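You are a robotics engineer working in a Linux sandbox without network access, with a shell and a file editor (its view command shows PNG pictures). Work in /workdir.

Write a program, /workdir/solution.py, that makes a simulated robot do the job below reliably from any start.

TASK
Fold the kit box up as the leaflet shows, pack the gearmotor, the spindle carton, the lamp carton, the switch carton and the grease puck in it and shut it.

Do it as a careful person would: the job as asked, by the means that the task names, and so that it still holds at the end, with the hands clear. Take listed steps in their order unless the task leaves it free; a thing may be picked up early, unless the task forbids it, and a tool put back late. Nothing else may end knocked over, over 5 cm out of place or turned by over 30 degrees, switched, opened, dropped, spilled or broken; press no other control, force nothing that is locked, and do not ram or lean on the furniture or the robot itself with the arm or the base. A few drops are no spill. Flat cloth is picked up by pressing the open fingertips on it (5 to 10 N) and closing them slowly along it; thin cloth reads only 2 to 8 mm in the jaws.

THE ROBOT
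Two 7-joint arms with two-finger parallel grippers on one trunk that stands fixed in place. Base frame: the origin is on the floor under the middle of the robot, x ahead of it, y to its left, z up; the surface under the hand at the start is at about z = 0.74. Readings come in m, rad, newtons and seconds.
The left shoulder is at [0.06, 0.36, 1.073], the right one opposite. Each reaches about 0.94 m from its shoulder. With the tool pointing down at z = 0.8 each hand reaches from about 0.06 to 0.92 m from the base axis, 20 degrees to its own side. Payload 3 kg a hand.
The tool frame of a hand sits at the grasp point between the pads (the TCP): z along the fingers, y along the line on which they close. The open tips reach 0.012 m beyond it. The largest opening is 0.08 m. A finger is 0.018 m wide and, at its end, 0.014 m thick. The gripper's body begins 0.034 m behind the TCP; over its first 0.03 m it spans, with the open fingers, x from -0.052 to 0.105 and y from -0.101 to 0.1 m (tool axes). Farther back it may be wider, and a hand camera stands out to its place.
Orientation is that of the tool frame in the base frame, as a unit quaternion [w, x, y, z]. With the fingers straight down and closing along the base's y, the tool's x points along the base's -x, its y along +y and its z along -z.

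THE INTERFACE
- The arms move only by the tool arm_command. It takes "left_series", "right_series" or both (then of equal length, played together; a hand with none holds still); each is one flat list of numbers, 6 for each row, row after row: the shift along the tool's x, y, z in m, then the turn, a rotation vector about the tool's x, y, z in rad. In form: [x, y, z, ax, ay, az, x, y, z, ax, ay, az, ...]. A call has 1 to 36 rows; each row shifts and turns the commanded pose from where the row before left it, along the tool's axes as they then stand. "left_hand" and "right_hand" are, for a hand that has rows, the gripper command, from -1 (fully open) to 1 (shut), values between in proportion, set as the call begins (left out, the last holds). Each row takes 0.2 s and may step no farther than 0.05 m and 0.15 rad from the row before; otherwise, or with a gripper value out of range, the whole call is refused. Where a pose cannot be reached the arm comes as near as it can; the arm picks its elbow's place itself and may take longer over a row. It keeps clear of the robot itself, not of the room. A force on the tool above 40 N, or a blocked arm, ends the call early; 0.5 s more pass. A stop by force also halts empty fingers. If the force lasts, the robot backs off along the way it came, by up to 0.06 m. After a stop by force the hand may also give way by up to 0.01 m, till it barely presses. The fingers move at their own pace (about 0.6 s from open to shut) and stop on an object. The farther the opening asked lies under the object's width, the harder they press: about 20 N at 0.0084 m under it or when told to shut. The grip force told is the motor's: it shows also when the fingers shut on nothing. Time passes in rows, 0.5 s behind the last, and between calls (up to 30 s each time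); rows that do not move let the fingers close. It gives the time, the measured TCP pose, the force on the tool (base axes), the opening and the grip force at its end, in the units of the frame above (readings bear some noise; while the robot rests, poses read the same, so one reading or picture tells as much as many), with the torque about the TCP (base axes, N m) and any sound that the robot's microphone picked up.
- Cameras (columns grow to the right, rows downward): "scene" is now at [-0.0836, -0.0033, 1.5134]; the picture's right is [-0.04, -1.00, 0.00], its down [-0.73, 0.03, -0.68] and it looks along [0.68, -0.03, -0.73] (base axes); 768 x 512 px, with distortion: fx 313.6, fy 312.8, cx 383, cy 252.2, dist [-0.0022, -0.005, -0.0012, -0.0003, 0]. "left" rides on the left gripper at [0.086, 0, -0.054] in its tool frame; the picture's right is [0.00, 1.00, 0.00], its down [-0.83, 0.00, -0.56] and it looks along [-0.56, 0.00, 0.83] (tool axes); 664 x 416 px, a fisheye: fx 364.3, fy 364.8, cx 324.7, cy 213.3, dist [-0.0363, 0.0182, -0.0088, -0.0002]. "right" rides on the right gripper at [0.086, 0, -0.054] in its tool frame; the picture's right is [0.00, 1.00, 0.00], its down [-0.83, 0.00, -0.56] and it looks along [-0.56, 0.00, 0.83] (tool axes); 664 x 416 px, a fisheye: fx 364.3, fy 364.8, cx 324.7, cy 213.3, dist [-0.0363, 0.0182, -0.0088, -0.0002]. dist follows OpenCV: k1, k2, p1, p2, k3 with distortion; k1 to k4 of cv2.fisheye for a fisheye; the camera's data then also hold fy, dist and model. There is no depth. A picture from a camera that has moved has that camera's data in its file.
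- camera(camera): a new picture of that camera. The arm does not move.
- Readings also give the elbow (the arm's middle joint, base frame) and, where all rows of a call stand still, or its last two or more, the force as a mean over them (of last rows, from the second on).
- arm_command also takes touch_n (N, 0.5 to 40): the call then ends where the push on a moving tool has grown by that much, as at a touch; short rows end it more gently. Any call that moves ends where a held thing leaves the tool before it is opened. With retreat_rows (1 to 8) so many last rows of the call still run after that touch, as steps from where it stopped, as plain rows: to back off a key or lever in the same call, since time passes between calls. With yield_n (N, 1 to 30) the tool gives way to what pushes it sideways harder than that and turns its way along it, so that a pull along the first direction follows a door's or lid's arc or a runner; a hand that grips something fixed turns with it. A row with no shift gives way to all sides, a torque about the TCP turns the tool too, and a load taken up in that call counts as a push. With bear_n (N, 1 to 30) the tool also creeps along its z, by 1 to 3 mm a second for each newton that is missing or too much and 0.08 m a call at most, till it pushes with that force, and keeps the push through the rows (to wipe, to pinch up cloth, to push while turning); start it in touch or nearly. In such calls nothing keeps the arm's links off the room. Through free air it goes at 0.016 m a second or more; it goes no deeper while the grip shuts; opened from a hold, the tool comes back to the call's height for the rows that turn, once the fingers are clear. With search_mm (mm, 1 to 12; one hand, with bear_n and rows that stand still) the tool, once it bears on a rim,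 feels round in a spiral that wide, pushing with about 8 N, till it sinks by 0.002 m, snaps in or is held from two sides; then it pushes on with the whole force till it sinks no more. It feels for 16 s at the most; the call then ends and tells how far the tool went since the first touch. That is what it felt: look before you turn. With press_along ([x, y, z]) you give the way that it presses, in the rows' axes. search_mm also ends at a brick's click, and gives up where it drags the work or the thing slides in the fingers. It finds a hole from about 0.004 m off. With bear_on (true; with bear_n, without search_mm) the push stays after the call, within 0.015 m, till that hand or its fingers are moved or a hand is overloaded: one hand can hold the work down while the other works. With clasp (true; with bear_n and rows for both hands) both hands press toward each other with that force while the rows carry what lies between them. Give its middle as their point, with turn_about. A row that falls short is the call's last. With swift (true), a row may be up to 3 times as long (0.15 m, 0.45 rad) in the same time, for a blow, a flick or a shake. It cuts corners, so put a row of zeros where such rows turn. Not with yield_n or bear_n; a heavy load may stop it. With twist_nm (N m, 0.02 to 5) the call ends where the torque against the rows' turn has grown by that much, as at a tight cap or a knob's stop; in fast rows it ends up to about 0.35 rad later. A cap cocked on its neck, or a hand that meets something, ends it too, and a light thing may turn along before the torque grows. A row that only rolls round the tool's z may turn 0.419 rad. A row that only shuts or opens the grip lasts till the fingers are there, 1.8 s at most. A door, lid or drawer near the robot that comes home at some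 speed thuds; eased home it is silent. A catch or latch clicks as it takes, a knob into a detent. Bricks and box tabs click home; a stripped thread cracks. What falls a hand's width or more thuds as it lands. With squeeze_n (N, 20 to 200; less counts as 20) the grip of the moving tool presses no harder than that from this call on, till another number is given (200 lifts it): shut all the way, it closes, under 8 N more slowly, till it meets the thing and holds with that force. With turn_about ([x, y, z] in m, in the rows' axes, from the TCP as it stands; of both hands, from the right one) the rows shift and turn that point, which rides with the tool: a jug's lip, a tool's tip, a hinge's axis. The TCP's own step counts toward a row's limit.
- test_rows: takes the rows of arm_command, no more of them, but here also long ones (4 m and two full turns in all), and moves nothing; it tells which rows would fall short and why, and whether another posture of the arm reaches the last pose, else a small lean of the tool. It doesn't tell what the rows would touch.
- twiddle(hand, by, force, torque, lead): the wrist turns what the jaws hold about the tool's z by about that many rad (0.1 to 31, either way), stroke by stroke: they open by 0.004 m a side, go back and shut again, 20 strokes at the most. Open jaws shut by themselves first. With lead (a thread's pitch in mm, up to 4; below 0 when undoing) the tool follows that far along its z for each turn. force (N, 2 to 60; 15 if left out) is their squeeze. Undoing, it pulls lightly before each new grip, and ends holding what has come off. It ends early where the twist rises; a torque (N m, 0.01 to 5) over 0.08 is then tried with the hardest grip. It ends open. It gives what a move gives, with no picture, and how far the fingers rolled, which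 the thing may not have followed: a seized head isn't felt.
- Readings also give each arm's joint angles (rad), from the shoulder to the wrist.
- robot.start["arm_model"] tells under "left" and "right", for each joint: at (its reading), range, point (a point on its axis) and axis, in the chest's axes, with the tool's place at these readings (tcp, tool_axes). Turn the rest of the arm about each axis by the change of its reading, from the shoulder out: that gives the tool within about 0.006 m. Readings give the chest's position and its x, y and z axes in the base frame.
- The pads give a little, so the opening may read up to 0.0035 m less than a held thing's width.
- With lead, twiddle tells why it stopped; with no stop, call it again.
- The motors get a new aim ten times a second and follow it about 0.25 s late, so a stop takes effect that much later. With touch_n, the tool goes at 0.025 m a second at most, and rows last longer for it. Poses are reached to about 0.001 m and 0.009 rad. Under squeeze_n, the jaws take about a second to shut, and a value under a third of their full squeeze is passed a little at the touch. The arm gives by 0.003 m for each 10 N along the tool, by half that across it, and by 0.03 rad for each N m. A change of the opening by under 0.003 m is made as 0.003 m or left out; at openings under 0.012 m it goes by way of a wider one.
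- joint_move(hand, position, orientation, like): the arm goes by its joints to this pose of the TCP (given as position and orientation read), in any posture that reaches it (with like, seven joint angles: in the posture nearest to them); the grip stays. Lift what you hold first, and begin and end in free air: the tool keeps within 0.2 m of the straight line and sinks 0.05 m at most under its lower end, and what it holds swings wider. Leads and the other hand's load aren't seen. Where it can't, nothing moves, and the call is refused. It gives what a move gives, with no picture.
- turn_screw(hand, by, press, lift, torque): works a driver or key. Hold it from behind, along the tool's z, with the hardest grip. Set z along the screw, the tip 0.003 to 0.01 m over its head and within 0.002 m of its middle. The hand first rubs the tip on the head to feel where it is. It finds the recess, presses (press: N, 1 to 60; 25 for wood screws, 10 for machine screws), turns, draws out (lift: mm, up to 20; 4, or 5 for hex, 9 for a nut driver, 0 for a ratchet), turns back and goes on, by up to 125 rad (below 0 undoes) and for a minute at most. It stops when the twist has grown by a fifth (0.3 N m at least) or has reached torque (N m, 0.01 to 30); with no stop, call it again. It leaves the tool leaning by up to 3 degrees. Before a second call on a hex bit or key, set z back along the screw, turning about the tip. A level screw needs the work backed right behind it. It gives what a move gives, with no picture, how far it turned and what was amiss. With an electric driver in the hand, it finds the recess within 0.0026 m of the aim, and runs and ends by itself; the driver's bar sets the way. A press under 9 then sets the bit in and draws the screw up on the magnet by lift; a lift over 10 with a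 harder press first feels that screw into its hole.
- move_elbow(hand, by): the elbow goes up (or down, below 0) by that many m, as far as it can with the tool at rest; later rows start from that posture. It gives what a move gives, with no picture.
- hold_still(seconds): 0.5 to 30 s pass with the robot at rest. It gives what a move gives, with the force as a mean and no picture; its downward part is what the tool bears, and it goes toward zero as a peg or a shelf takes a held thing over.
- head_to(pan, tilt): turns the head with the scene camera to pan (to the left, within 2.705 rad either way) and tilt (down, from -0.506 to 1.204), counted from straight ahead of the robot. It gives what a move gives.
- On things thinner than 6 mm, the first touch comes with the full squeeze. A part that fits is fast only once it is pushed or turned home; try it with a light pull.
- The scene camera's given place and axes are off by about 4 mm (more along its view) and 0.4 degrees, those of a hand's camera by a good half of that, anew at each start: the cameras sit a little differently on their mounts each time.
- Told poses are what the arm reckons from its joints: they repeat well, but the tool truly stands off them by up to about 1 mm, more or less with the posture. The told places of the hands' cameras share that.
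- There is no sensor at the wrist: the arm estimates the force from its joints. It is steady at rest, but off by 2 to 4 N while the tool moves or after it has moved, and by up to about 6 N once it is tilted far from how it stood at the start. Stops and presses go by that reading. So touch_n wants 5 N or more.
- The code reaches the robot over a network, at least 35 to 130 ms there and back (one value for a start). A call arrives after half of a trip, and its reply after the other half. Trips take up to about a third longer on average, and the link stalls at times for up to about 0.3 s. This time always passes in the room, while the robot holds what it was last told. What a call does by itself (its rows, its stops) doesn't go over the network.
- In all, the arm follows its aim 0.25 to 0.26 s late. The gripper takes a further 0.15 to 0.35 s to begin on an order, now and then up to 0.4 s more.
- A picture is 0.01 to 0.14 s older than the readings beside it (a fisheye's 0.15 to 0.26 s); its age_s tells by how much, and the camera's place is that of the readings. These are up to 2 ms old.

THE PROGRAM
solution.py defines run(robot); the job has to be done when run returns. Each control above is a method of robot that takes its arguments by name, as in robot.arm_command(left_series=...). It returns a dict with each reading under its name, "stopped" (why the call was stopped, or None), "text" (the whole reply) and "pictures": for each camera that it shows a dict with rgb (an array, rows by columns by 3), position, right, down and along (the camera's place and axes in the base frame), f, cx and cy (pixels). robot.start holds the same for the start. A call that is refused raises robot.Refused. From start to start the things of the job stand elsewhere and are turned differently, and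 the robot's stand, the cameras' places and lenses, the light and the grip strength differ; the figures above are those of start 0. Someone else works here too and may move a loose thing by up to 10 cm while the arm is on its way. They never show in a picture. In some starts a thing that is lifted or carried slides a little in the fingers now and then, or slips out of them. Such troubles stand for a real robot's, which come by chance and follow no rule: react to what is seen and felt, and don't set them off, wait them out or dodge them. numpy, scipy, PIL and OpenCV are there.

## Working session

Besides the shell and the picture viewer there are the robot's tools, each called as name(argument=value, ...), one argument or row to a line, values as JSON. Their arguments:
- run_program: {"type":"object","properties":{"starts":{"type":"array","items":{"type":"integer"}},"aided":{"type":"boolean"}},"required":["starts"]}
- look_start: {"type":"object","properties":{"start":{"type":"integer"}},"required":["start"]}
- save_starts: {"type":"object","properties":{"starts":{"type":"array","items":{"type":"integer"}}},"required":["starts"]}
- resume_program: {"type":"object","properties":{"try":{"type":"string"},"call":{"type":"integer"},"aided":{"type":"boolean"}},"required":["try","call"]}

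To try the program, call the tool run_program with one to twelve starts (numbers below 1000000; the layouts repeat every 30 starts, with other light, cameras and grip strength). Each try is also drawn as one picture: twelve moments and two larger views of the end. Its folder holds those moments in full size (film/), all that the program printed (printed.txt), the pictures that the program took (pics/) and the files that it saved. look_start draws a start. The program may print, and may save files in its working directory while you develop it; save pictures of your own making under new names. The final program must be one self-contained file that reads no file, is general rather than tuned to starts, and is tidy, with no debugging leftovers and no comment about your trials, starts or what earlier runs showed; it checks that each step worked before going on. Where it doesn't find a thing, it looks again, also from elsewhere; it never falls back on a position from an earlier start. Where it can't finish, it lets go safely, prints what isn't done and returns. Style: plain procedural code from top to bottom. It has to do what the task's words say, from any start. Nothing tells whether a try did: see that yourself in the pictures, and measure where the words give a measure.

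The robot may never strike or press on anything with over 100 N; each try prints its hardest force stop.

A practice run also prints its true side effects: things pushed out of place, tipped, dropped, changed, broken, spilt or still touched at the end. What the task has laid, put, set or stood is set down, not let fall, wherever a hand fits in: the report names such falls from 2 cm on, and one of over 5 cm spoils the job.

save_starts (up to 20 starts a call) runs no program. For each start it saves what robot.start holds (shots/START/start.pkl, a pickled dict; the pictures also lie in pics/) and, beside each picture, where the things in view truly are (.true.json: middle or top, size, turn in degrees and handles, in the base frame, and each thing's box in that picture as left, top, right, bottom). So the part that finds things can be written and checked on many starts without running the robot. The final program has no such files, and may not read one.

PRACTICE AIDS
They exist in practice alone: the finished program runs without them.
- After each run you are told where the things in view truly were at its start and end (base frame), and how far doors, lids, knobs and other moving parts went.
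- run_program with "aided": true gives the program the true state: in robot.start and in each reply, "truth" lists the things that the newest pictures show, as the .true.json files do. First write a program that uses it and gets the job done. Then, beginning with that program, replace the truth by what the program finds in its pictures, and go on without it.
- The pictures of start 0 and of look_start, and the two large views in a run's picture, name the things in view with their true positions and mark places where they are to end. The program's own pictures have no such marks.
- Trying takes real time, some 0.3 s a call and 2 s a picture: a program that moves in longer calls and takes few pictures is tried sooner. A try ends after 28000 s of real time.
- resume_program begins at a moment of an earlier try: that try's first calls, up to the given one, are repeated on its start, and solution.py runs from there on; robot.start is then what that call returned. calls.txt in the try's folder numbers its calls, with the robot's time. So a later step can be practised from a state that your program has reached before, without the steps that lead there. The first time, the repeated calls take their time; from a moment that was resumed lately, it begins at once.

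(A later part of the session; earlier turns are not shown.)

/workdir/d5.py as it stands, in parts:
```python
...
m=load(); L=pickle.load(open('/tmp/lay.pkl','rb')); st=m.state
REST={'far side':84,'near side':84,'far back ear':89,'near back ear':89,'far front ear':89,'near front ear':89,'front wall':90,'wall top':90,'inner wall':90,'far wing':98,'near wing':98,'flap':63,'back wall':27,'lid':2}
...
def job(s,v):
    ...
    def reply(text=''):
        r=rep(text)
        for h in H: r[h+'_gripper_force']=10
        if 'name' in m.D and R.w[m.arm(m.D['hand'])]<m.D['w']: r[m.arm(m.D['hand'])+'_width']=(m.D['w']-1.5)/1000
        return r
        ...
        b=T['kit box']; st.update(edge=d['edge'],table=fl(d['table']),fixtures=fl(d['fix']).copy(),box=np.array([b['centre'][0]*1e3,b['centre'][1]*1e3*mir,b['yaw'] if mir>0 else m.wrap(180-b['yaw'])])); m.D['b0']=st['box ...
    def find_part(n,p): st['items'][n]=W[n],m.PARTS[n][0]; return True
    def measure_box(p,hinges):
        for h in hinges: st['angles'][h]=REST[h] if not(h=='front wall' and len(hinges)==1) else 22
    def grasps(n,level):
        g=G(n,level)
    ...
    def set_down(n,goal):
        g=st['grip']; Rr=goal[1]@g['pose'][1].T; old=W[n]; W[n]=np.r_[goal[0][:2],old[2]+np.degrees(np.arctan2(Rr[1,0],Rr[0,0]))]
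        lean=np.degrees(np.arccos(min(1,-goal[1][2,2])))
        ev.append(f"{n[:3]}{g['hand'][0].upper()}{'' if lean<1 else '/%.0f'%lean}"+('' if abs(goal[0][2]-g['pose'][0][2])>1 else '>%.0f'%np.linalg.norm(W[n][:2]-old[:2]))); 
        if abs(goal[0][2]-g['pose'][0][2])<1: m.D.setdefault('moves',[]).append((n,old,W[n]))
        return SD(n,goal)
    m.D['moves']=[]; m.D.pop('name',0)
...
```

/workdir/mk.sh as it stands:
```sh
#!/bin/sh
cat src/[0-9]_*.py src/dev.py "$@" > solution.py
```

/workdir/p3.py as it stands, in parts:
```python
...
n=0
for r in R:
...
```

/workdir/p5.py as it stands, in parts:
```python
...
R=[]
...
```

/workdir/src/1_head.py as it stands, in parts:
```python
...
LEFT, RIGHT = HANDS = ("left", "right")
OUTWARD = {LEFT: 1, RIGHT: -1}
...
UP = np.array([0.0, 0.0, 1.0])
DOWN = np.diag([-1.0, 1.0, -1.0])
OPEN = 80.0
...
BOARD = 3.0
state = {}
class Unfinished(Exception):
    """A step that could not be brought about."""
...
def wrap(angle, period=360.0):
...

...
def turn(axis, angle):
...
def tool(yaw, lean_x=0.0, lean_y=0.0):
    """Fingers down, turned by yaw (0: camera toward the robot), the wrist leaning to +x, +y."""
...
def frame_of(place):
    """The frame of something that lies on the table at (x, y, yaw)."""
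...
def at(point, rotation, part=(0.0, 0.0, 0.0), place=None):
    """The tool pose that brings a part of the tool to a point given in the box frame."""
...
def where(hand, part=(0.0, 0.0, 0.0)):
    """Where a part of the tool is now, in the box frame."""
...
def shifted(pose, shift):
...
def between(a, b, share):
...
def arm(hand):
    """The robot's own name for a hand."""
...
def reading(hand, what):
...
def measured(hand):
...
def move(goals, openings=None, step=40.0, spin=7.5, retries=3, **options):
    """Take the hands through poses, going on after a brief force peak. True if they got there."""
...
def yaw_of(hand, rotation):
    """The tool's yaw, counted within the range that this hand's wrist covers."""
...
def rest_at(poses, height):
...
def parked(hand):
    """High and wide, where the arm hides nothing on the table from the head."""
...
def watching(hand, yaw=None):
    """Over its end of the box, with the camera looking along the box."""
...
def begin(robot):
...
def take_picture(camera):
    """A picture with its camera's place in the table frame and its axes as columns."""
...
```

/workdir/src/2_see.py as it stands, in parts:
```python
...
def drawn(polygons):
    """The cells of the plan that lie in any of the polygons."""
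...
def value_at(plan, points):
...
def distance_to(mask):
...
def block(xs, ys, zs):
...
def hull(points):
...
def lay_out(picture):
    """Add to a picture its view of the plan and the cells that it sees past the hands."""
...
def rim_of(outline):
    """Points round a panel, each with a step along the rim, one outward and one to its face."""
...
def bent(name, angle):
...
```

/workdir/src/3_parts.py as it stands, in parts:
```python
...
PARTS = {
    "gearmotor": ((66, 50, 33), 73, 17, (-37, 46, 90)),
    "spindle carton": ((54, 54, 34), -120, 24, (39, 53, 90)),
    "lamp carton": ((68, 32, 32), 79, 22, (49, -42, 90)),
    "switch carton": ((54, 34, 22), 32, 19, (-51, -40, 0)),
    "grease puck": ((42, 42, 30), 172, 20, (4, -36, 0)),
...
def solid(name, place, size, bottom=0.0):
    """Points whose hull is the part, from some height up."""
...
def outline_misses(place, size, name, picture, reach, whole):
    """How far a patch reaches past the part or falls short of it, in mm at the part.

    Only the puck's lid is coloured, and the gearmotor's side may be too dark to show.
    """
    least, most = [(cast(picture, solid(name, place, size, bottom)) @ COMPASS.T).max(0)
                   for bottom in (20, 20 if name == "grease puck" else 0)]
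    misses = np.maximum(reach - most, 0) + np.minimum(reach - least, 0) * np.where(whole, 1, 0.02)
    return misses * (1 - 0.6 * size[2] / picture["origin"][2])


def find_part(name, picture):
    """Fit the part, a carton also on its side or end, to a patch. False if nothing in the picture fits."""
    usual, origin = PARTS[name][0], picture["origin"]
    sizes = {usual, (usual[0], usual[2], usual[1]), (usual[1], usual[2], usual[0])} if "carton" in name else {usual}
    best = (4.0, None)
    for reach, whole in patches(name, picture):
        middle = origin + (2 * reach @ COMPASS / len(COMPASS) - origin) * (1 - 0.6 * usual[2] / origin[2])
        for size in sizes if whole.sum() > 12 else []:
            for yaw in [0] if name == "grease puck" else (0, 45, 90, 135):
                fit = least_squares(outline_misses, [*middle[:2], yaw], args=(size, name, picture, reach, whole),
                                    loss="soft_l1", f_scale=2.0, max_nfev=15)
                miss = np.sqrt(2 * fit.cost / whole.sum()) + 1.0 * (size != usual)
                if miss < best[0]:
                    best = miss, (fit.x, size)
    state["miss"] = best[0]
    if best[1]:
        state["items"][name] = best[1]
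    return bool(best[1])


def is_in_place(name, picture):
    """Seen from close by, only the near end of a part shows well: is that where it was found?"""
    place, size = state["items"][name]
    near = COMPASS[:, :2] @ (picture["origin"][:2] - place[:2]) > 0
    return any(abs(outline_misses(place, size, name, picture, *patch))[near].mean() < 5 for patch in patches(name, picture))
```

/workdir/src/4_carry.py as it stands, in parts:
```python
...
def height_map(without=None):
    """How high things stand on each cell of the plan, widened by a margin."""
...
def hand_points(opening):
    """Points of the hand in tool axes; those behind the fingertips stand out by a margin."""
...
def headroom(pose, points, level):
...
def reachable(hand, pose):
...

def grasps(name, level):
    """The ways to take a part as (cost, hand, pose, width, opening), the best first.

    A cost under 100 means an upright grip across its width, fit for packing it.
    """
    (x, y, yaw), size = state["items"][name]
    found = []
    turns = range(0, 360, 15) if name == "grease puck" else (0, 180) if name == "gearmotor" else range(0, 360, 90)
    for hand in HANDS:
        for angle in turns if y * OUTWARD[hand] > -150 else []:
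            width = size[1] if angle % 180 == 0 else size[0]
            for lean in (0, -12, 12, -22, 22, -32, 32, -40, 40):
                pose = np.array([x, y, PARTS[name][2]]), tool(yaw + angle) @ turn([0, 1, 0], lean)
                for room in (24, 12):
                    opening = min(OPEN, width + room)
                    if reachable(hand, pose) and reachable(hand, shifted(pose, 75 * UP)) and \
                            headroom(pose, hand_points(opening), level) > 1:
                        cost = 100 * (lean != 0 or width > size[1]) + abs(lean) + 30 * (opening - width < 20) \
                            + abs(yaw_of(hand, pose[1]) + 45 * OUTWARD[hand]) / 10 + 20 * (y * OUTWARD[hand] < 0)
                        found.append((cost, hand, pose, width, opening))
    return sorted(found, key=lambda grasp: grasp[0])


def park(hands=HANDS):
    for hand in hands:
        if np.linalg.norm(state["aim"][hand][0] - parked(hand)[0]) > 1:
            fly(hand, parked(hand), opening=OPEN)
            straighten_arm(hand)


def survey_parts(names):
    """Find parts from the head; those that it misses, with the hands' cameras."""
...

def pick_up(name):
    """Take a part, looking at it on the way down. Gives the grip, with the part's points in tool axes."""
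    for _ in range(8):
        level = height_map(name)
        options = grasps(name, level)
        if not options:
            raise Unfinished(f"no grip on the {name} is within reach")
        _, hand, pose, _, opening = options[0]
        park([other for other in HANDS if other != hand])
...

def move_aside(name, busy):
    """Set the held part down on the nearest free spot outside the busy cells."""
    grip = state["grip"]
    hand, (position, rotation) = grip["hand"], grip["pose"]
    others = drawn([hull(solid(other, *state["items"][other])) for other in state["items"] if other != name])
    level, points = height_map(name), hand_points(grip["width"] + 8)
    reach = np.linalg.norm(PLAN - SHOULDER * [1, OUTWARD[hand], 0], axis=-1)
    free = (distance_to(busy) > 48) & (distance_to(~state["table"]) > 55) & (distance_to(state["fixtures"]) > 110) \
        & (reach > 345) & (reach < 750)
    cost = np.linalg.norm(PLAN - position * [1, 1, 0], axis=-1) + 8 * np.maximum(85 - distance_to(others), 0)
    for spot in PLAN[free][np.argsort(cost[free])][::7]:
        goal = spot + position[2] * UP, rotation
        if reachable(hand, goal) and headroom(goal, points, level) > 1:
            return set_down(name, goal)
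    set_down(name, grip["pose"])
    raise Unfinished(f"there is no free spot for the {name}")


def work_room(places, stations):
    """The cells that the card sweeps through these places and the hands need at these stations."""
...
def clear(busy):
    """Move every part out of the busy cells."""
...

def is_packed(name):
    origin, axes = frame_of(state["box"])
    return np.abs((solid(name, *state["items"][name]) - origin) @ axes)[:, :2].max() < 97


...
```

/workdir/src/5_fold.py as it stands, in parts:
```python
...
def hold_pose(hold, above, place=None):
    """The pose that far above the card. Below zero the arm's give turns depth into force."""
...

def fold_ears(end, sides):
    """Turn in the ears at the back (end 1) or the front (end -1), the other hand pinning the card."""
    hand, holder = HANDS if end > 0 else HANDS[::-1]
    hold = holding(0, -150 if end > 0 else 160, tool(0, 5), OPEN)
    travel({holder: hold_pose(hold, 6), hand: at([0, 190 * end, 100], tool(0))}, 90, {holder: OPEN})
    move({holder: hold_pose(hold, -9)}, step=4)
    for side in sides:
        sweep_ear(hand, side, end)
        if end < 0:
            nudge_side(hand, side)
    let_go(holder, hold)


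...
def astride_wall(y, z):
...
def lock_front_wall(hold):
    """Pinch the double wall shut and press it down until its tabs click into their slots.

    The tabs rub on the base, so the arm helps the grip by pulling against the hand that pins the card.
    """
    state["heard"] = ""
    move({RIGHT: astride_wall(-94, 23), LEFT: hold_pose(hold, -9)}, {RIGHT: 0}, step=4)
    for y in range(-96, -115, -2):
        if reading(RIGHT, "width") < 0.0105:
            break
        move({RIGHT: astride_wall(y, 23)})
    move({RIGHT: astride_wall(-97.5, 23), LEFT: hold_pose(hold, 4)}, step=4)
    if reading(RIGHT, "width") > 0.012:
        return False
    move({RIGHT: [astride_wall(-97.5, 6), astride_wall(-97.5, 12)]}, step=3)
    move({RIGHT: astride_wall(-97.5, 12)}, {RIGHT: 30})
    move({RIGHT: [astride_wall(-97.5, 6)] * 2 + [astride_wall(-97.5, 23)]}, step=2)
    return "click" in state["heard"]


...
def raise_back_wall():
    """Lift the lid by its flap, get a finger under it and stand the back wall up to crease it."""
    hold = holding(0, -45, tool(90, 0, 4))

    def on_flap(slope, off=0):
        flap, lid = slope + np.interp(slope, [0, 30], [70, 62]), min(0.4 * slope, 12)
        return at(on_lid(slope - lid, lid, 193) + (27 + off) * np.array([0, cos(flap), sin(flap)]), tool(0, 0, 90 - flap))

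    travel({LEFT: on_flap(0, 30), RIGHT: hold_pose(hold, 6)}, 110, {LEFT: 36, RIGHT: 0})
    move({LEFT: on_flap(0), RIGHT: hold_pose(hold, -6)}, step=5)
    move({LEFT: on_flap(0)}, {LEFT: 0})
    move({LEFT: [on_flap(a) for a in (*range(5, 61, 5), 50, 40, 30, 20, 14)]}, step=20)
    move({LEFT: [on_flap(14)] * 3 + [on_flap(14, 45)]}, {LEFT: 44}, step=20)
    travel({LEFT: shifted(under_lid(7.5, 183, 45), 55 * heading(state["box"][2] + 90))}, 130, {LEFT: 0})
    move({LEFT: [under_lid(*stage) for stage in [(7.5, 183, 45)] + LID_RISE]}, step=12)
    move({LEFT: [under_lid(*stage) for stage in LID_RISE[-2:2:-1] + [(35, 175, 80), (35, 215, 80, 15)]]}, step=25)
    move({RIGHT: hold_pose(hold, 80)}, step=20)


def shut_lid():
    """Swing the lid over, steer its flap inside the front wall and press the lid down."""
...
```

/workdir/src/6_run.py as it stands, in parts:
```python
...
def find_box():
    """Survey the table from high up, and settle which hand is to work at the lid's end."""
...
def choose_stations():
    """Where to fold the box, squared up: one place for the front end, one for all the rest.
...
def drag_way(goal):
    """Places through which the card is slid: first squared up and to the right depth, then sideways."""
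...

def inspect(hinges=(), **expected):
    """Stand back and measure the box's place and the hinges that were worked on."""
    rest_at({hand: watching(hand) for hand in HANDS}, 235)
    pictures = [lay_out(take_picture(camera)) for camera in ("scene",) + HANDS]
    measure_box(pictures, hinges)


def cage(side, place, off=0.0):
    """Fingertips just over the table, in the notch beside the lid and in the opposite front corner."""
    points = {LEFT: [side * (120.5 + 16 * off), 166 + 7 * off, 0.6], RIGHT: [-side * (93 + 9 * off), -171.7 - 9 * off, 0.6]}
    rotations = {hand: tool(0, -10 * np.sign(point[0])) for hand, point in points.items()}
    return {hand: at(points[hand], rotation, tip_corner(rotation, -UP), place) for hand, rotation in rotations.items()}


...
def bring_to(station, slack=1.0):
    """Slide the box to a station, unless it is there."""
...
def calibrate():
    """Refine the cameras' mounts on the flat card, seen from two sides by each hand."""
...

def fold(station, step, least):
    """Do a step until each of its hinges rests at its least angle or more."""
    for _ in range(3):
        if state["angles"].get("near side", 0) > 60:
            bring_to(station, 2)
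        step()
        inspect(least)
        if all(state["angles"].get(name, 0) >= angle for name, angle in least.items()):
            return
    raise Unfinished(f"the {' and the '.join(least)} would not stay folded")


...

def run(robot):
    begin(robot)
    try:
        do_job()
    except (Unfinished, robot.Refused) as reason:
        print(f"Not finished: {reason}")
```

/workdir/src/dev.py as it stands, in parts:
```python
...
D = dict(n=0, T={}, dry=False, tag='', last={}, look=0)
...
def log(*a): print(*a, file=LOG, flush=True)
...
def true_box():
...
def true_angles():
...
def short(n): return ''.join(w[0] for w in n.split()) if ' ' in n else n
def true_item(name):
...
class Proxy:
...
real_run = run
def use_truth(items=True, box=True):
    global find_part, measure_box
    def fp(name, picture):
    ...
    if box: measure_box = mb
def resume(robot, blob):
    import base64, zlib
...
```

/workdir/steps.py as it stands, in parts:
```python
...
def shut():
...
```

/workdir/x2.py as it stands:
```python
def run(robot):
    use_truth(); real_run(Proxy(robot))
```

```bash
cd /workdir && cp -r src src_bak7 && python3 - <<'E'
s=open('src/3_parts.py').read()
s=s.replace('''    misses = np.maximum(reach - most, 0) + np.minimum(reach - least, 0) * np.where(whole, 1, 0.02)
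''','''    blur = np.clip((reach - most).mean(), 0, 1.5 * picture["origin"][2] / picture["f"])
    misses = np.maximum(reach - blur - most, 0) + np.minimum(reach - blur - least, 0) * np.where(whole, 1, 0.02)
''')
s=s.replace("best = (4.0, None)","best = (3.8 if \"carton\" in name else 2.8, None)")
s=s.replace("if miss < best[0]:","if miss < best[0] and value_at(state[\"table\"], fit.x):")
s=s.replace("[near].mean() < 5 for","[near].mean() < 4.5 for")
open('src/3_parts.py','w').write(s)

s=open('src/4_carry.py').read()
a=s.index('def fly'); b=s.index('def grasps')
s=s[:a]+'''def flight(hand, stops, goal, points, level, margin):
    """Poses by way of some spots to a goal, each high enough for these points of the tool."""
    start = state["aim"][hand]
    corners = np.array([start[0], *stops, goal[0]])
    run = np.r_[0, np.cumsum(np.linalg.norm(np.diff(corners, axis=0), axis=1) + 1e-3)]
    yaws = yaw_of(hand, start[1]), yaw_of(hand, goal[1])
    leans = [(pose[0], turn(UP, -yaw) @ pose[1]) for pose, yaw in zip((start, goal), yaws)]
    steps = np.arange(2 + int(max(run[-1] / 22, abs(yaws[1] - yaws[0]) / 6)))
    path = [(np.array([np.interp(share * run[-1], run, axis) for axis in corners.T]),
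             turn(UP, np.interp(share, [0, 1], yaws)) @ between(*leans, share)[1]) for share in steps / steps[-1]]
    needed = np.array([pose[0][2] + max(0, margin - headroom(pose, points, level)) for pose in path])
    return [shifted(pose, ((needed - 16 * np.maximum(abs(steps - i) - 1, 0)).max() - pose[0][2]) * UP)
            for i, pose in enumerate(path)]


def fly(hand, goal, opening):
    """Take an empty hand to a pose, well over all that stands in the way."""
    return move({hand: flight(hand, [], goal, hand_points(OPEN), height_map(), 60) + [goal]}, {hand: opening}, step=30)


def carry(name, goal):
    """Take the held part to over a tool pose, low over the table and round the lid if there is a way."""
    grip = state["grip"]
    hand, points = grip["hand"], np.r_[hand_points(grip["width"]), grip["points"]]
    level = cv2.dilate(height_map(name), np.ones((7, 7)))
    detours = [[at([side * x, y, goal[0][2]], DOWN)[0] for y in ys]
               for side in (-1, 1) for x in (150, 185, 220) for ys in ([60], [370, 60])]
    paths = [flight(hand, stops, goal, points, level, 14) for stops in [[]] + detours]
    paths = paths[:1] + [path for path in paths[1:] if all(reachable(hand, pose) for pose in path)]
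    brink = distance_to(~state["table"]) < 15

    def risk(path):
        spots = np.array([position for position, _ in path])
        return (spots[:, 2] + 4 * value_at(level, spots) + 1000 * value_at(brink, spots)).sum()

    return move({hand: min(paths, key=risk)}, step=30) and reading(hand, "gripper_force") > 3


'''+s[b:]
s=s.replace("fly(hand, parked(hand), opening=OPEN)","fly(hand, parked(hand), OPEN)")
a=s.index('def pick_up'); b=s.index('def move_aside')
s=s[:a]+'''def is_near(pose, other):
    return np.linalg.norm(pose[0] - other[0]) < 20 and np.trace(pose[1].T @ other[1]) > 2.85


def pick_up(name):
    """Take a part, looking at it on the way down. Gives the grip, with the part's points in tool axes.

    Where a view fails, as glare can make it, the next try comes from another side.
    """
    failed = []
    for attempt in range(9):
        level = height_map(name)
        options = grasps(name, level)
        if not options:
            raise Unfinished(f"no grip on the {name} is within reach")
        _, hand, pose, _, opening = min(options, key=lambda grasp: grasp[0] + 60 * sum(is_near(grasp[2], f) for f in failed))
        park([other for other in HANDS if other != hand])
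        fly(hand, shifted(pose, 75 * UP), opening)
        if not find_part(name, lay_out(take_picture(hand))):
            failed.append(pose)
            survey_parts([name])
            continue
        options = [grasp for grasp in grasps(name, level) if grasp[1] == hand and grasp[4] <= opening + 1 and is_near(grasp[2], pose)]
        if not options:
            continue
        cost, _, pose, width, _ = options[0]
        move({hand: shifted(pose, 45 * UP)})
        if move({hand: pose}, step=5, touch_n=8) and (attempt > 4 or is_in_place(name, lay_out(take_picture(hand)))):
            move({hand: pose}, {hand: width - 3 if "carton" in name else width - 6})
            if abs(reading(hand, "width") * 1000 - width + 1.5) < 4 and reading(hand, "gripper_force") > 3:
                points = (solid(name, *state["items"][name]) - pose[0]) @ pose[1]
                state["grip"] = dict(name=name, hand=hand, pose=pose, width=width, upright=cost < 100, points=points)
                return state["grip"]
        failed.append(pose)
        move({hand: state["aim"][hand]}, {hand: opening})
        move({hand: shifted(pose, 75 * UP)}, step=20)
    raise Unfinished(f"the {name} could not be gripped")


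def set_down(name, goal):
    """Set the held part down at a tool pose and see where it lies. False if it did not get there.

    If it meets something too high up, it goes back to where it was taken from.
    """
    grip = state["grip"]
    hand, (x, y, yaw), size = grip["hand"], *state["items"][name]
    held = carry(name, goal)
    if held:
        move({hand: shifted(goal, min(40, state["aim"][hand][0][2] - goal[0][2]) * UP)}, step=15, touch_n=12)
        move({hand: shifted(goal, -0.5 * UP)}, step=5, touch_n=8)
        held = reading(hand, "gripper_force") > 3
    if held and measured(hand)[0][2] > goal[0][2] + 14 and goal is not grip["pose"]:
        set_down(name, grip["pose"])
        return False
    move({hand: state["aim"][hand]}, {hand: grip["width"] + 8})
    del state["grip"]
    state["items"][name] = np.r_[goal[0][:2], yaw + yaw_of(hand, goal[1]) - yaw_of(hand, grip["pose"][1])], size
    move({hand: shifted(state["aim"][hand], 75 * UP)}, step=20)
    if held:
        find_part(name, lay_out(take_picture(hand)))
    else:
        find_lost(name, hand)
    return held


def find_lost(name, hand):
    """Look for a part that slipped out: under the hand, back along its way, then from high up."""
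    if not find_part(name, lay_out(take_picture(hand))):
        survey_parts([name])


'''+s[b:]
a=s.index('def is_packed')
s=s[:a]+'''def in_box(points, limit):
    origin, axes = frame_of(state["box"])
    return np.abs((points - origin) @ axes)[:, :2].max() < limit


def is_packed(name):
    return in_box(solid(name, *state["items"][name]), 97)


def spot_in_box(name):
    """The tool pose for the held part: on its place in the box, or as near to it as there is room."""
    grip = state["grip"]
    gaps = distance_to(drawn([hull(solid(other, *item)) for other, item in state["items"].items() if other != name]))
    rim = rim_of(hull(np.r_[hand_points(grip["width"] + 8)[:18], grip["points"]]))[:, 0]
    spots = block(range(-120, 121, 3), range(-120, 121, 3), (0, 90))
    for shift in spots[np.argsort(np.linalg.norm(spots * [1, 1, 0.2], axis=1))]:
        x, y, yaw = PARTS[name][3] + shift
        pose = at([x, y, grip["pose"][0][2] + BOARD], tool(-(yaw % 180) * OUTWARD[grip["hand"]]))
        points = np.r_[rim, rim / 2] @ pose[1].T + pose[0]
        if in_box(points, 86) and value_at(gaps, points).min() > 2:
            return pose
    raise Unfinished(f"there is no room for the {name} in the box")


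def pack(name):
    """Put a part in the box; one that lies awkwardly is first set down nearer."""
    for _ in range(6):
        if not pick_up(name)["upright"]:
            move_aside(name, work_room([], [state["box"]]))
        elif not set_down(name, spot_in_box(name)):
            inspect()
        if is_packed(name):
            return
    raise Unfinished(f"the {name} is not in the box")
'''
open('src/4_carry.py','w').write(s)

s=open('src/6_run.py').read()
a=s.index('def inspect'); b=s.index('def cage')
s=s[:a]+'''def inspect(expected=None):
    """Stand back and measure the box's place and the hinges that were worked on. Gives the pictures.

    It also notes the parts that somebody has moved meanwhile.
    """
    for yaw, least in ((None, 0.55), (0, 0.35)):
        rest_at({hand: watching(hand, yaw) for hand in HANDS}, 235)
        pictures = [lay_out(take_picture(camera)) for camera in ("scene",) + HANDS]
        if measure_box(pictures, expected or {}) > least:
            break
    else:
        raise Unfinished("the box is not to be seen in the shape that it should have")
    for name, known in list(state["items"].items()):
        if not is_packed(name) and find_part(name, pictures[0]) and \\
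                np.linalg.norm((state["items"][name][0] - known[0])[:2]) < 25:
            state["items"][name] = known
    return pictures


'''+s[b:]
a=s.index('def fold(')
s=s[:a]+'''def fold(station, step, expected, least):
    """Do a step that should leave hinges at the expected angles, until they rest at the least or more."""
    for _ in range(3):
        if state["angles"].get("near side", 0) > 60:
            bring_to(station, 2)
        clear(work_room([], [station]))
        step()
        inspect(expected)
        if all(state["angles"][name] >= angle for name, angle in least.items()):
            return
    raise Unfinished(f"the {' and the '.join(least)} would not stay folded")


def fold_box():
    main, front = choose_stations()
    state["station"] = main
    clear(work_room(drag_way(main), [main, front]))
    bring_to(main)
    calibrate()
    fold(main, fold_far_side, {"far side": 84, "far front ear": -12, "far back ear": -12}, {"far side": 76})
    fold(main, fold_near_side, {"near side": 83, "near front ear": -10, "near back ear": -10}, {"near side": 76})
    fold(main, lambda: fold_ears(1), {"far side": 76, "near side": 74, "far back ear": 87, "near back ear": 87},
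         {"far back ear": 70, "near back ear": 70})
    fold(front, lambda: fold_ears(-1), {"far side": 84, "near side": 83, "far front ear": 87, "near front ear": 87},
         {"far side": 78, "near side": 78, "far front ear": 68, "near front ear": 68})
    fold(front, raise_front_wall, {"front wall": 22}, {"front wall": 12})
    fold(front, roll_front_wall, {"far side": 89, "near side": 89}, {})
    fold(main, fold_far_wing, {"far wing": 97}, {"far wing": 88})
    fold(main, fold_near_wing, {"near wing": 96}, {"near wing": 88})
    fold(main, fold_flap, {"flap": 63}, {"flap": 50})
    fold(main, raise_back_wall, {"back wall": 26, "lid": 1}, {"back wall": 10})


def shut_box():
    """Shut the lid until it stays down and none of the parts shows any more."""
    inspect()
    for _ in range(3):
        shut_lid()
        state["angles"] = {**state["angles"], "flap": 86}
        pictures = inspect({"back wall": 88, "lid": 93})
        showing = [name for name in PARTS if any(find_part(name, picture) for picture in pictures)]
        if state["angles"]["back wall"] + state["angles"]["lid"] > 174 and not any(map(is_packed, showing)):
            break
    else:
        raise Unfinished("the lid does not stay shut")
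    if showing:
        raise Unfinished(f"the {showing[0]} lies outside the box")


def withdraw():
    """Put back a part that is still held, open the hands and raise them clear."""
    if "grip" in state:
        set_down(state["grip"]["name"], state["grip"]["pose"])
    move(dict(state["aim"]), {hand: min(OPEN, reading(hand, "width") * 1000 + 20) for hand in HANDS})
    rest_at({hand: parked(hand) for hand in HANDS}, 300)


def run(robot):
    begin(robot)
    left_to_do = ["folding the box", *(f"packing the {name}" for name in PARTS), "shutting the box"]
    try:
        find_box()
        survey_parts(PARTS)
        fold_box()
        left_to_do.pop(0)
        for name in PARTS:
            pack(name)
            left_to_do.pop(0)
        shut_box()
        print("The box is folded, packed and shut.")
    except (Unfinished, robot.Refused) as reason:
        print(f"Stopped because {reason}. Not done: {', '.join(left_to_do)}.")
    finally:
        withdraw()
'''
open('src/6_run.py','w').write(s)

s=open('src/5_fold.py').read()
s=s.replace("def fold_ears(end, sides):","def fold_ears(end):").replace("    for side in sides:\n","    for side in (1, -1):\n")
s=s.replace("move({LEFT: on_flap(0), RIGHT: hold_pose(hold, -6)}, step=5)","move({LEFT: on_flap(0), RIGHT: hold_pose(hold, -9)}, step=4)")
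s=s.replace('''    for _ in range(3):
        if lock_front_wall(hold):
            break
    else:
        move({RIGHT: astride_wall(-105, 23)}, {RIGHT: OPEN})
    move({RIGHT: shifted(state["aim"][RIGHT], 80 * UP), LEFT: hold_pose(hold, 80)}, step=15)
''','''    state["heard"] = ""
    for _ in range(3):
        if state["heard"].count("click") < 2:
            lock_front_wall(hold)
    if "click" not in state["heard"]:
        move({RIGHT: astride_wall(-105, 23)}, {RIGHT: OPEN})
        raise Unfinished("the inner wall's tabs did not click into their slots")
    move({RIGHT: astride_wall(-97.5, 23)}, {RIGHT: 30})
    move({RIGHT: shifted(state["aim"][RIGHT], 80 * UP), LEFT: hold_pose(hold, 80)}, step=15)
    state["angles"] = bent("inner wall", 90)
''')
s=s.replace('''    state["heard"] = ""
    move({RIGHT: astride_wall(-94, 23)''','''    move({RIGHT: astride_wall(-94, 23)''')
s=s.replace('''        return False
    move({RIGHT: [astride_wall(-97.5, 6), a''','''        return
    move({RIGHT: [astride_wall(-97.5, 6), a''').replace('''    return "click" in state["heard"]
''','')
open('src/5_fold.py','w').write(s)

s=open('src/dev.py').read()
a=s.index('def use_truth'); b=s.index('def resume')
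s=s[:a]+'''def watch():
    """log vision against truth"""
    global find_part, measure_box, is_in_place, inspect
    FP, MB, IP = find_part, measure_box, is_in_place
    def fp(name, picture):
        ok = FP(name, picture); t = f"PART {name[:6]} {picture['camera']} {ok} miss {state['miss']:.1f}"
        if ok:
            t += f" {state['items'][name][0].round(1)}" + ('' if state['items'][name][1] == PARTS[name][0] else ' TIPPED')
            if name in D['T']:
                d = state['items'][name][0]-true_item(name); d[2] = 0 if 'puck' in name else wrap(d[2], 90 if 'spindle' in name else 180)
                t += f" err {d.round(1)}" + (' BIG' if np.hypot(*d[:2]) > 9 else '')
        if sys._getframe(1).f_code.co_name != 'inspect' or 'BIG' in t or 'TIPPED' in t: log(t)
        return ok
    def mb(pictures, expected):
        q = MB(pictures, expected); t = f"BOX q{q:.2f} {state['box'].round(1)}"; A = true_angles() if D['T'] else {}
        if D['T']: t += f" err {(state['box']-true_box()).round(1)}"
        log(t, ' '.join(f"{short(k)}={state['angles'][k]:.0f}/{A.get(k, np.nan):.0f}" for k in expected)); return q
    def ip(name, picture):
        ok = IP(name, picture)
        if not ok: log('NOT IN PLACE', name)
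        return ok
    find_part, measure_box, is_in_place = fp, mb, ip
'''+s[b:]
open('src/dev.py','w').write(s)
open('x2.py','w').write("def run(robot):\n    watch(); real_run(Proxy(robot))\n")
s=open('d5.py').read()
s=s.replace("""    def measure_box(p,hinges):
        for h in hinges: st['angles'][h]=REST[h] if not(h=='front wall' and len(hinges)==1) else 22
""","""    def measure_box(p,e):
        for h in e: st['angles']=m.bent(h,e[h])
        return 1
    m.is_in_place=lambda *a:True
""").replace("def find_part(n,p): st['items'][n]=W[n],m.PARTS[n][0]; return True","def find_part(n,p): st['items'][n]=W[n],m.PARTS[n][0]; return st['angles'].get('lid',0)<50").replace("r=rep(text)\n","r=rep(text+(' click click' if 'lock' in m.D['tag'] else ''))\n")
s=s.replace("        return SD(n,goal)","        k=len(R.Q); r=SD(n,goal); ev[-1]+='^%.0f'%max(fk(m.arm(g['hand']),q[H.index(m.arm(g['hand']))])[0][2]*1e3-740 for q in R.Q[k:-5]); return r")
open('d5.py','w').write(s)
E
./mk.sh x2.py; ls /tmp/lay.pkl; (python3 d5.py "range(0,30,2)" 0 a > /tmp/o0 2>&1 & python3 d5.py "range(1,30,2)" 0 b > /tmp/o1 2>&1; wait); cat /tmp/o0 /tmp/o1 | grep -v "is folded" | cut -c1-200
```

```text
/tmp/lay.pkl
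0 x0 381 st 561,-110 gap 32 aa24 ha45 hh11 tab13 lim19  n 310 t 600 greL>97^34 geaL>77^31 geaL^134 spiR/12>33^38 spiR^255 lamR^86 swiR^83 greL^127
2 x0 387 st 567,-110 gap 39 aa24 ha45 hh10 tab13 lim20  n 334 t 631 greR>34^34 lamL>61^36 spiL>102^38 swiL>55^33 geaR/12>13^31 geaR^123 spiL^134 lamL^141 swiL^123 greR^84
4 x0 381 st 566,-110 gap 120 aa24 ha45 hh11 tab13 lim20  n 338 t 638 greL>79^34 lamR>37^36 spiR>52^38 geaL>53^31 geaL^134 spiR^88 lamR^86 swiR>23^33 swiR^83 greL^134
6 x0 279 st 484,-3 gap 19 aa23 ha45 hh11 tab13 lim9  n 353 t 661 greL>132^34 geaL>193^31 lamR>50^36 geaL^176 spiR/12>150^38 spiR^88 lamR^86 swiR^83 greL^128
8 x0 423 st 583,-110 gap 81 aa25 ha41 hh11 tab13 lim25  n 317 t 615 greL>203^34 lamR>19^36 geaL>21^31 geaL^134 spiR^88 lamR^86 swiR/12>52^33 swiR^83 greL^134
10 x0 390 st 565,-110 gap 54 aa24 ha45 hh11 tab13 lim20  n 320 t 614 greL>72^34 spiR>156^38 lamR>92^36 geaL^134 spiR^88 lamR^86 swiR^83 greL^134
12 x0 435 st 595,-110 gap 93 aa24 ha41 hh11 tab13 lim28  n 312 t 597 lamR>55^36 swiR>163^33 geaL^181 spiR/22>124^51 spiR^87 lamR^86 swiR^83 greL^184
14 x0 429 st 589,-110 gap 44 aa25 ha41 hh11 tab13 lim14  n 330 t 624 spiR>61^38 geaL>65^31 greL>75^34 lamR>247^73 geaL^134 spiR^88 lamR^86 swiR^83 greL^184
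16 x0 324 st 434,66 gap 30 aa17 ha45 hh11 tab13 lim10  n 343 t 656 greL>47^34 geaL>36^93 lamR/12>168^73 geaL^165 spiR^88 lamR^86 swiR^83 greL^113
Stopped because no grip on the lamp carton is within reach. Not done: packing the lamp carton, packing the switch carton, packing the grease puck, shutting the box.
18 x0 477 st 587,-110 gap 78 aa25 ha41 hh11 tab13 lim26  n 231 t 466 spiR>91^38 geaL>25^31 geaL^134 spiR^88
20 x0 327 st 567,-110 gap 75 aa24 ha45 hh11 tab13 lim13  n 315 t 620 greL>23^34 swiR>90^33 geaL>54^31 geaL^117 spiR^88 lamR^85 swiR^83 greL^83
22 x0 432 st 592,-110 gap 114 aa25 ha41 hh11 tab13 lim28  n 314 t 602 greL>155^34 lamR>100^36 spiR>161^38 geaL^181 spiR^88 lamR^86 swiR^83 greL^167
24 x0 324 st 564,-110 gap 81 aa24 ha45 hh11 tab13 lim12  n 319 t 614 greL>87^34 spiR>73^38 lamR>230^61 geaL^134 spiR^88 lamR^86 swiR^83 greL^134
26 x0 276 st 496,-20 gap 42 aa17 ha41 hh11 tab13 lim7  n 352 t 675 lamR>148^38 geaL>184^31 spiR/12>236^63 greL/22>235^39 geaL^164 spiR^88 lamR^86 swiR^83 greL^134
28 x0 387 st 562,-110 gap 44 aa24 ha45 hh11 tab13 lim19  n 319 t 613 spiR>129^38 swiR>20^33 lamR>121^36 geaL^134 spiR^88 lamR^86 swiR^83 greL^173
1 x0 327 st 552,-98 gap 47 aa25 ha45 hh10 tab13 lim9  n 320 t 618 swiL>96^33 greR>66^34 geaR>18^31 geaR^81 spiL^127 lamL^134 swiL^134 greR^84
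3 x0 381 st 566,-110 gap 42 aa24 ha45 hh11 tab13 lim20  n 314 t 614 greL>59^34 spiR>96^38 geaL>65^31 geaL^134 spiR^87 lamR^86 swiR^83 greL^134
5 x0 477 st 587,-110 gap 111 aa25 ha41 hh11 tab13 lim28  n 313 t 597 spiR>39^38 geaL^128 spiR^88 lamR/22>86^36 lamR^86 swiR/22>195^33 swiR^83 greL^149
7 x0 381 st 566,-110 gap 18 aa24 ha45 hh11 tab13 lim21  n 317 t 603 swiR>29^33 spiR>154^38 lamR>101^36 geaL^134 spiR^88 lamR^86 swiR^83 greL^127
9 x0 432 st 592,-110 gap 105 aa25 ha41 hh11 tab13 lim27  n 332 t 629 greL>30^34 spiR>100^38 swiR>184^33 lamR>81^36 geaL>201^33 geaL^181 spiR^88 lamR^86 swiR^83 greL^158
11 x0 426 st 586,-110 gap 36 aa25 ha41 hh11 tab13 lim26  n 306 t 596 swiR>69^33 spiR>46^38 geaL>97^31 geaL^134 spiR^88 lamR^86 swiR^83 greL^184
13 x0 423 st 583,-110 gap 51 aa25 ha41 hh11 tab13 lim26  n 329 t 619 greL>123^34 geaL>101^31 spiR>42^38 swiR>51^33 geaL^134 spiR^88 lamR^86 swiR^83 greL^134
15 x0 429 st 589,-110 gap 48 aa25 ha41 hh11 tab13 lim27  n 324 t 627 lamR>108^36 swiR>51^33 geaL>222^31 geaL^134 spiR/22>228^59 spiR^87 lamR^86 swiR^83 greL^184
17 x0 474 st 584,-110 gap 87 aa23 ha45 hh11 tab13 lim26  n 341 t 645 greL>292^70 lamR>77^36 spiR>314^38 geaL>140^31 swiR>29^33 geaL^134 spiR^88 lamR^86 swiR^83 greL^134
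19 x0 387 st 567,-110 gap 18 aa24 ha45 hh11 tab13 lim20  n 325 t 621 lamR>91^36 spiR>38^38 swiR>257^70 geaL>70^31 geaL^134 spiR^88 lamR^86 swiR^83 greL^134
21 x0 432 st 592,-110 gap 68 aa25 ha41 hh11 tab13 lim28  n 343 t 652 lamR>128^36 greL>30^34 spiR>300^63 geaL>245^59 swiR>185^33 geaL^181 spiR^88 lamR^86 swiR^83 greL^184
23 x0 381 st 566,-110 gap 57 aa24 ha45 hh11 tab13 lim20  n 334 t 628 lamR>102^36 spiR>71^38 geaL>262^31 swiR>83^33 geaL^134 spiR^88 lamR^86 swiR^83 greL^134
25 x0 381 st 566,-110 gap 21 aa24 ha42 hh10 tab13 lim20  n 325 t 633 spiL>197^73 greR>103^34 geaR>218^31 lamL>155^36 geaR^81 spiL^134 lamL^134 swiL^134 greR^84
27 x0 387 st 567,-110 gap 26 aa24 ha45 hh11 tab13 lim20  n 332 t 624 greL>241^34 geaL>10^31 lamR>140^36 swiR>106^33 geaL^134 spiR^88 lamR^86 swiR^83 greL^134
29 x0 342 st 567,-110 gap 76 aa24 ha45 hh11 tab13 lim14  n 316 t 618 greL>85^34 swiR>69^33 geaL>148^31 geaL^134 spiR^88 lamR^86 swiR^83 greL^134
```

```bash
cd /workdir && python3 - <<'E'
s=open('src/4_carry.py').read()
s=s.replace('''np.r_[hand_points(grip["width"]), grip["points"]]
    level = cv2.dilate(height_map(name), np.ones((7, 7)))
''','''np.r_[hand_points(grip["width"]), grip["points"], grip["points"] * [1.4, 1.4, 1]]
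    level = height_map(name)
''')
open('src/4_carry.py','w').write(s)
E
./mk.sh x2.py; python3 d5.py "(0,6,12,16)" 0 a | grep -v "is folded" | cut -c1-200; (python3 p5.py 0 & python3 p5.py 1; wait); python3 p3.py 25 | head -8
```

```text
0 x0 381 st 561,-110 gap 32 aa24 ha45 hh11 tab13 lim19  n 310 t 600 greL>97^34 geaL>77^31 geaL^134 spiR/12>33^41 spiR^231 lamR^86 swiR^83 greL^112
6 x0 279 st 484,-3 gap 19 aa23 ha45 hh11 tab13 lim9  n 353 t 661 greL>132^34 geaL>193^31 lamR>50^36 geaL^134 spiR/12>150^41 spiR^88 lamR^86 swiR^83 greL^125
12 x0 435 st 595,-110 gap 93 aa24 ha41 hh11 tab13 lim28  n 312 t 596 lamR>55^36 swiR>163^33 geaL^181 spiR/22>124^43 spiR^87 lamR^86 swiR^83 greL^184
16 x0 324 st 434,66 gap 30 aa17 ha45 hh11 tab13 lim10  n 343 t 653 greL>47^34 geaL>36^31 lamR/12>168^76 geaL^147 spiR^88 lamR^86 swiR^83 greL^111
('scene', 'gearmotor') 48 / 48 miss med 0.7 max 1.4 xy med 7.6 max 16.3 yaw med 4.0 max 10.3 t0.1
('scene', 'grease puck') 43 / 43 miss med 0.6 max 0.9 xy med 10.6 max 19.8 yaw med 0.0 max 0.0 t0.0
('scene', 'lamp carton') 42 / 42 miss med 1.1 max 2.2 xy med 7.4 max 18.5 yaw med 1.1 max 3.3 t0.3
('scene', 'spindle carton') 43 / 43 miss med 1.1 max 3.7 xy med 6.9 max 18.4 yaw med 1.2 max 14.0 t0.1
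('scene', 'switch carton') 38 / 38 miss med 1.0 max 1.5 xy med 7.6 max 17.7 yaw med 1.3 max 6.4 t0.1
('spindle carton', 'scene', 0, 0) 3.7 [ 4.8 -3.5  8.9] True
('spindle carton', 'scene', 28, 0) 3.6 [14.7 -0.9 14. ] True
('spindle carton', 'scene', 15, 0) 2.5 [ 8.4 15.7  9.1] True
```

```bash
cd /workdir && python3 - <<'E'
s=open('src/4_carry.py').read()
s=s.replace('''               for side in (-1, 1) for x in (150, 185, 220) for ys in ([60], [370, 60])]
''','''               for side in (-1, 1) for x in (150, 185, 220) for ys in ([60], [370, 60])]
    detours += [[state["aim"][hand][0] - [back, 0, 0]] for back in (60, 120)]
''')
open('src/4_carry.py','w').write(s)
E
./mk.sh x2.py; python3 d5.py "(0,)" 0 a | grep -v "is folded" | cut -c1-200
```

```text
0 x0 381 st 561,-110 gap 32 aa24 ha45 hh11 tab13 lim19  n 310 t 600 greL>97^34 geaL>77^31 geaL^134 spiR/12>33^41 spiR^88 lamR^86 swiR^83 greL^112
```

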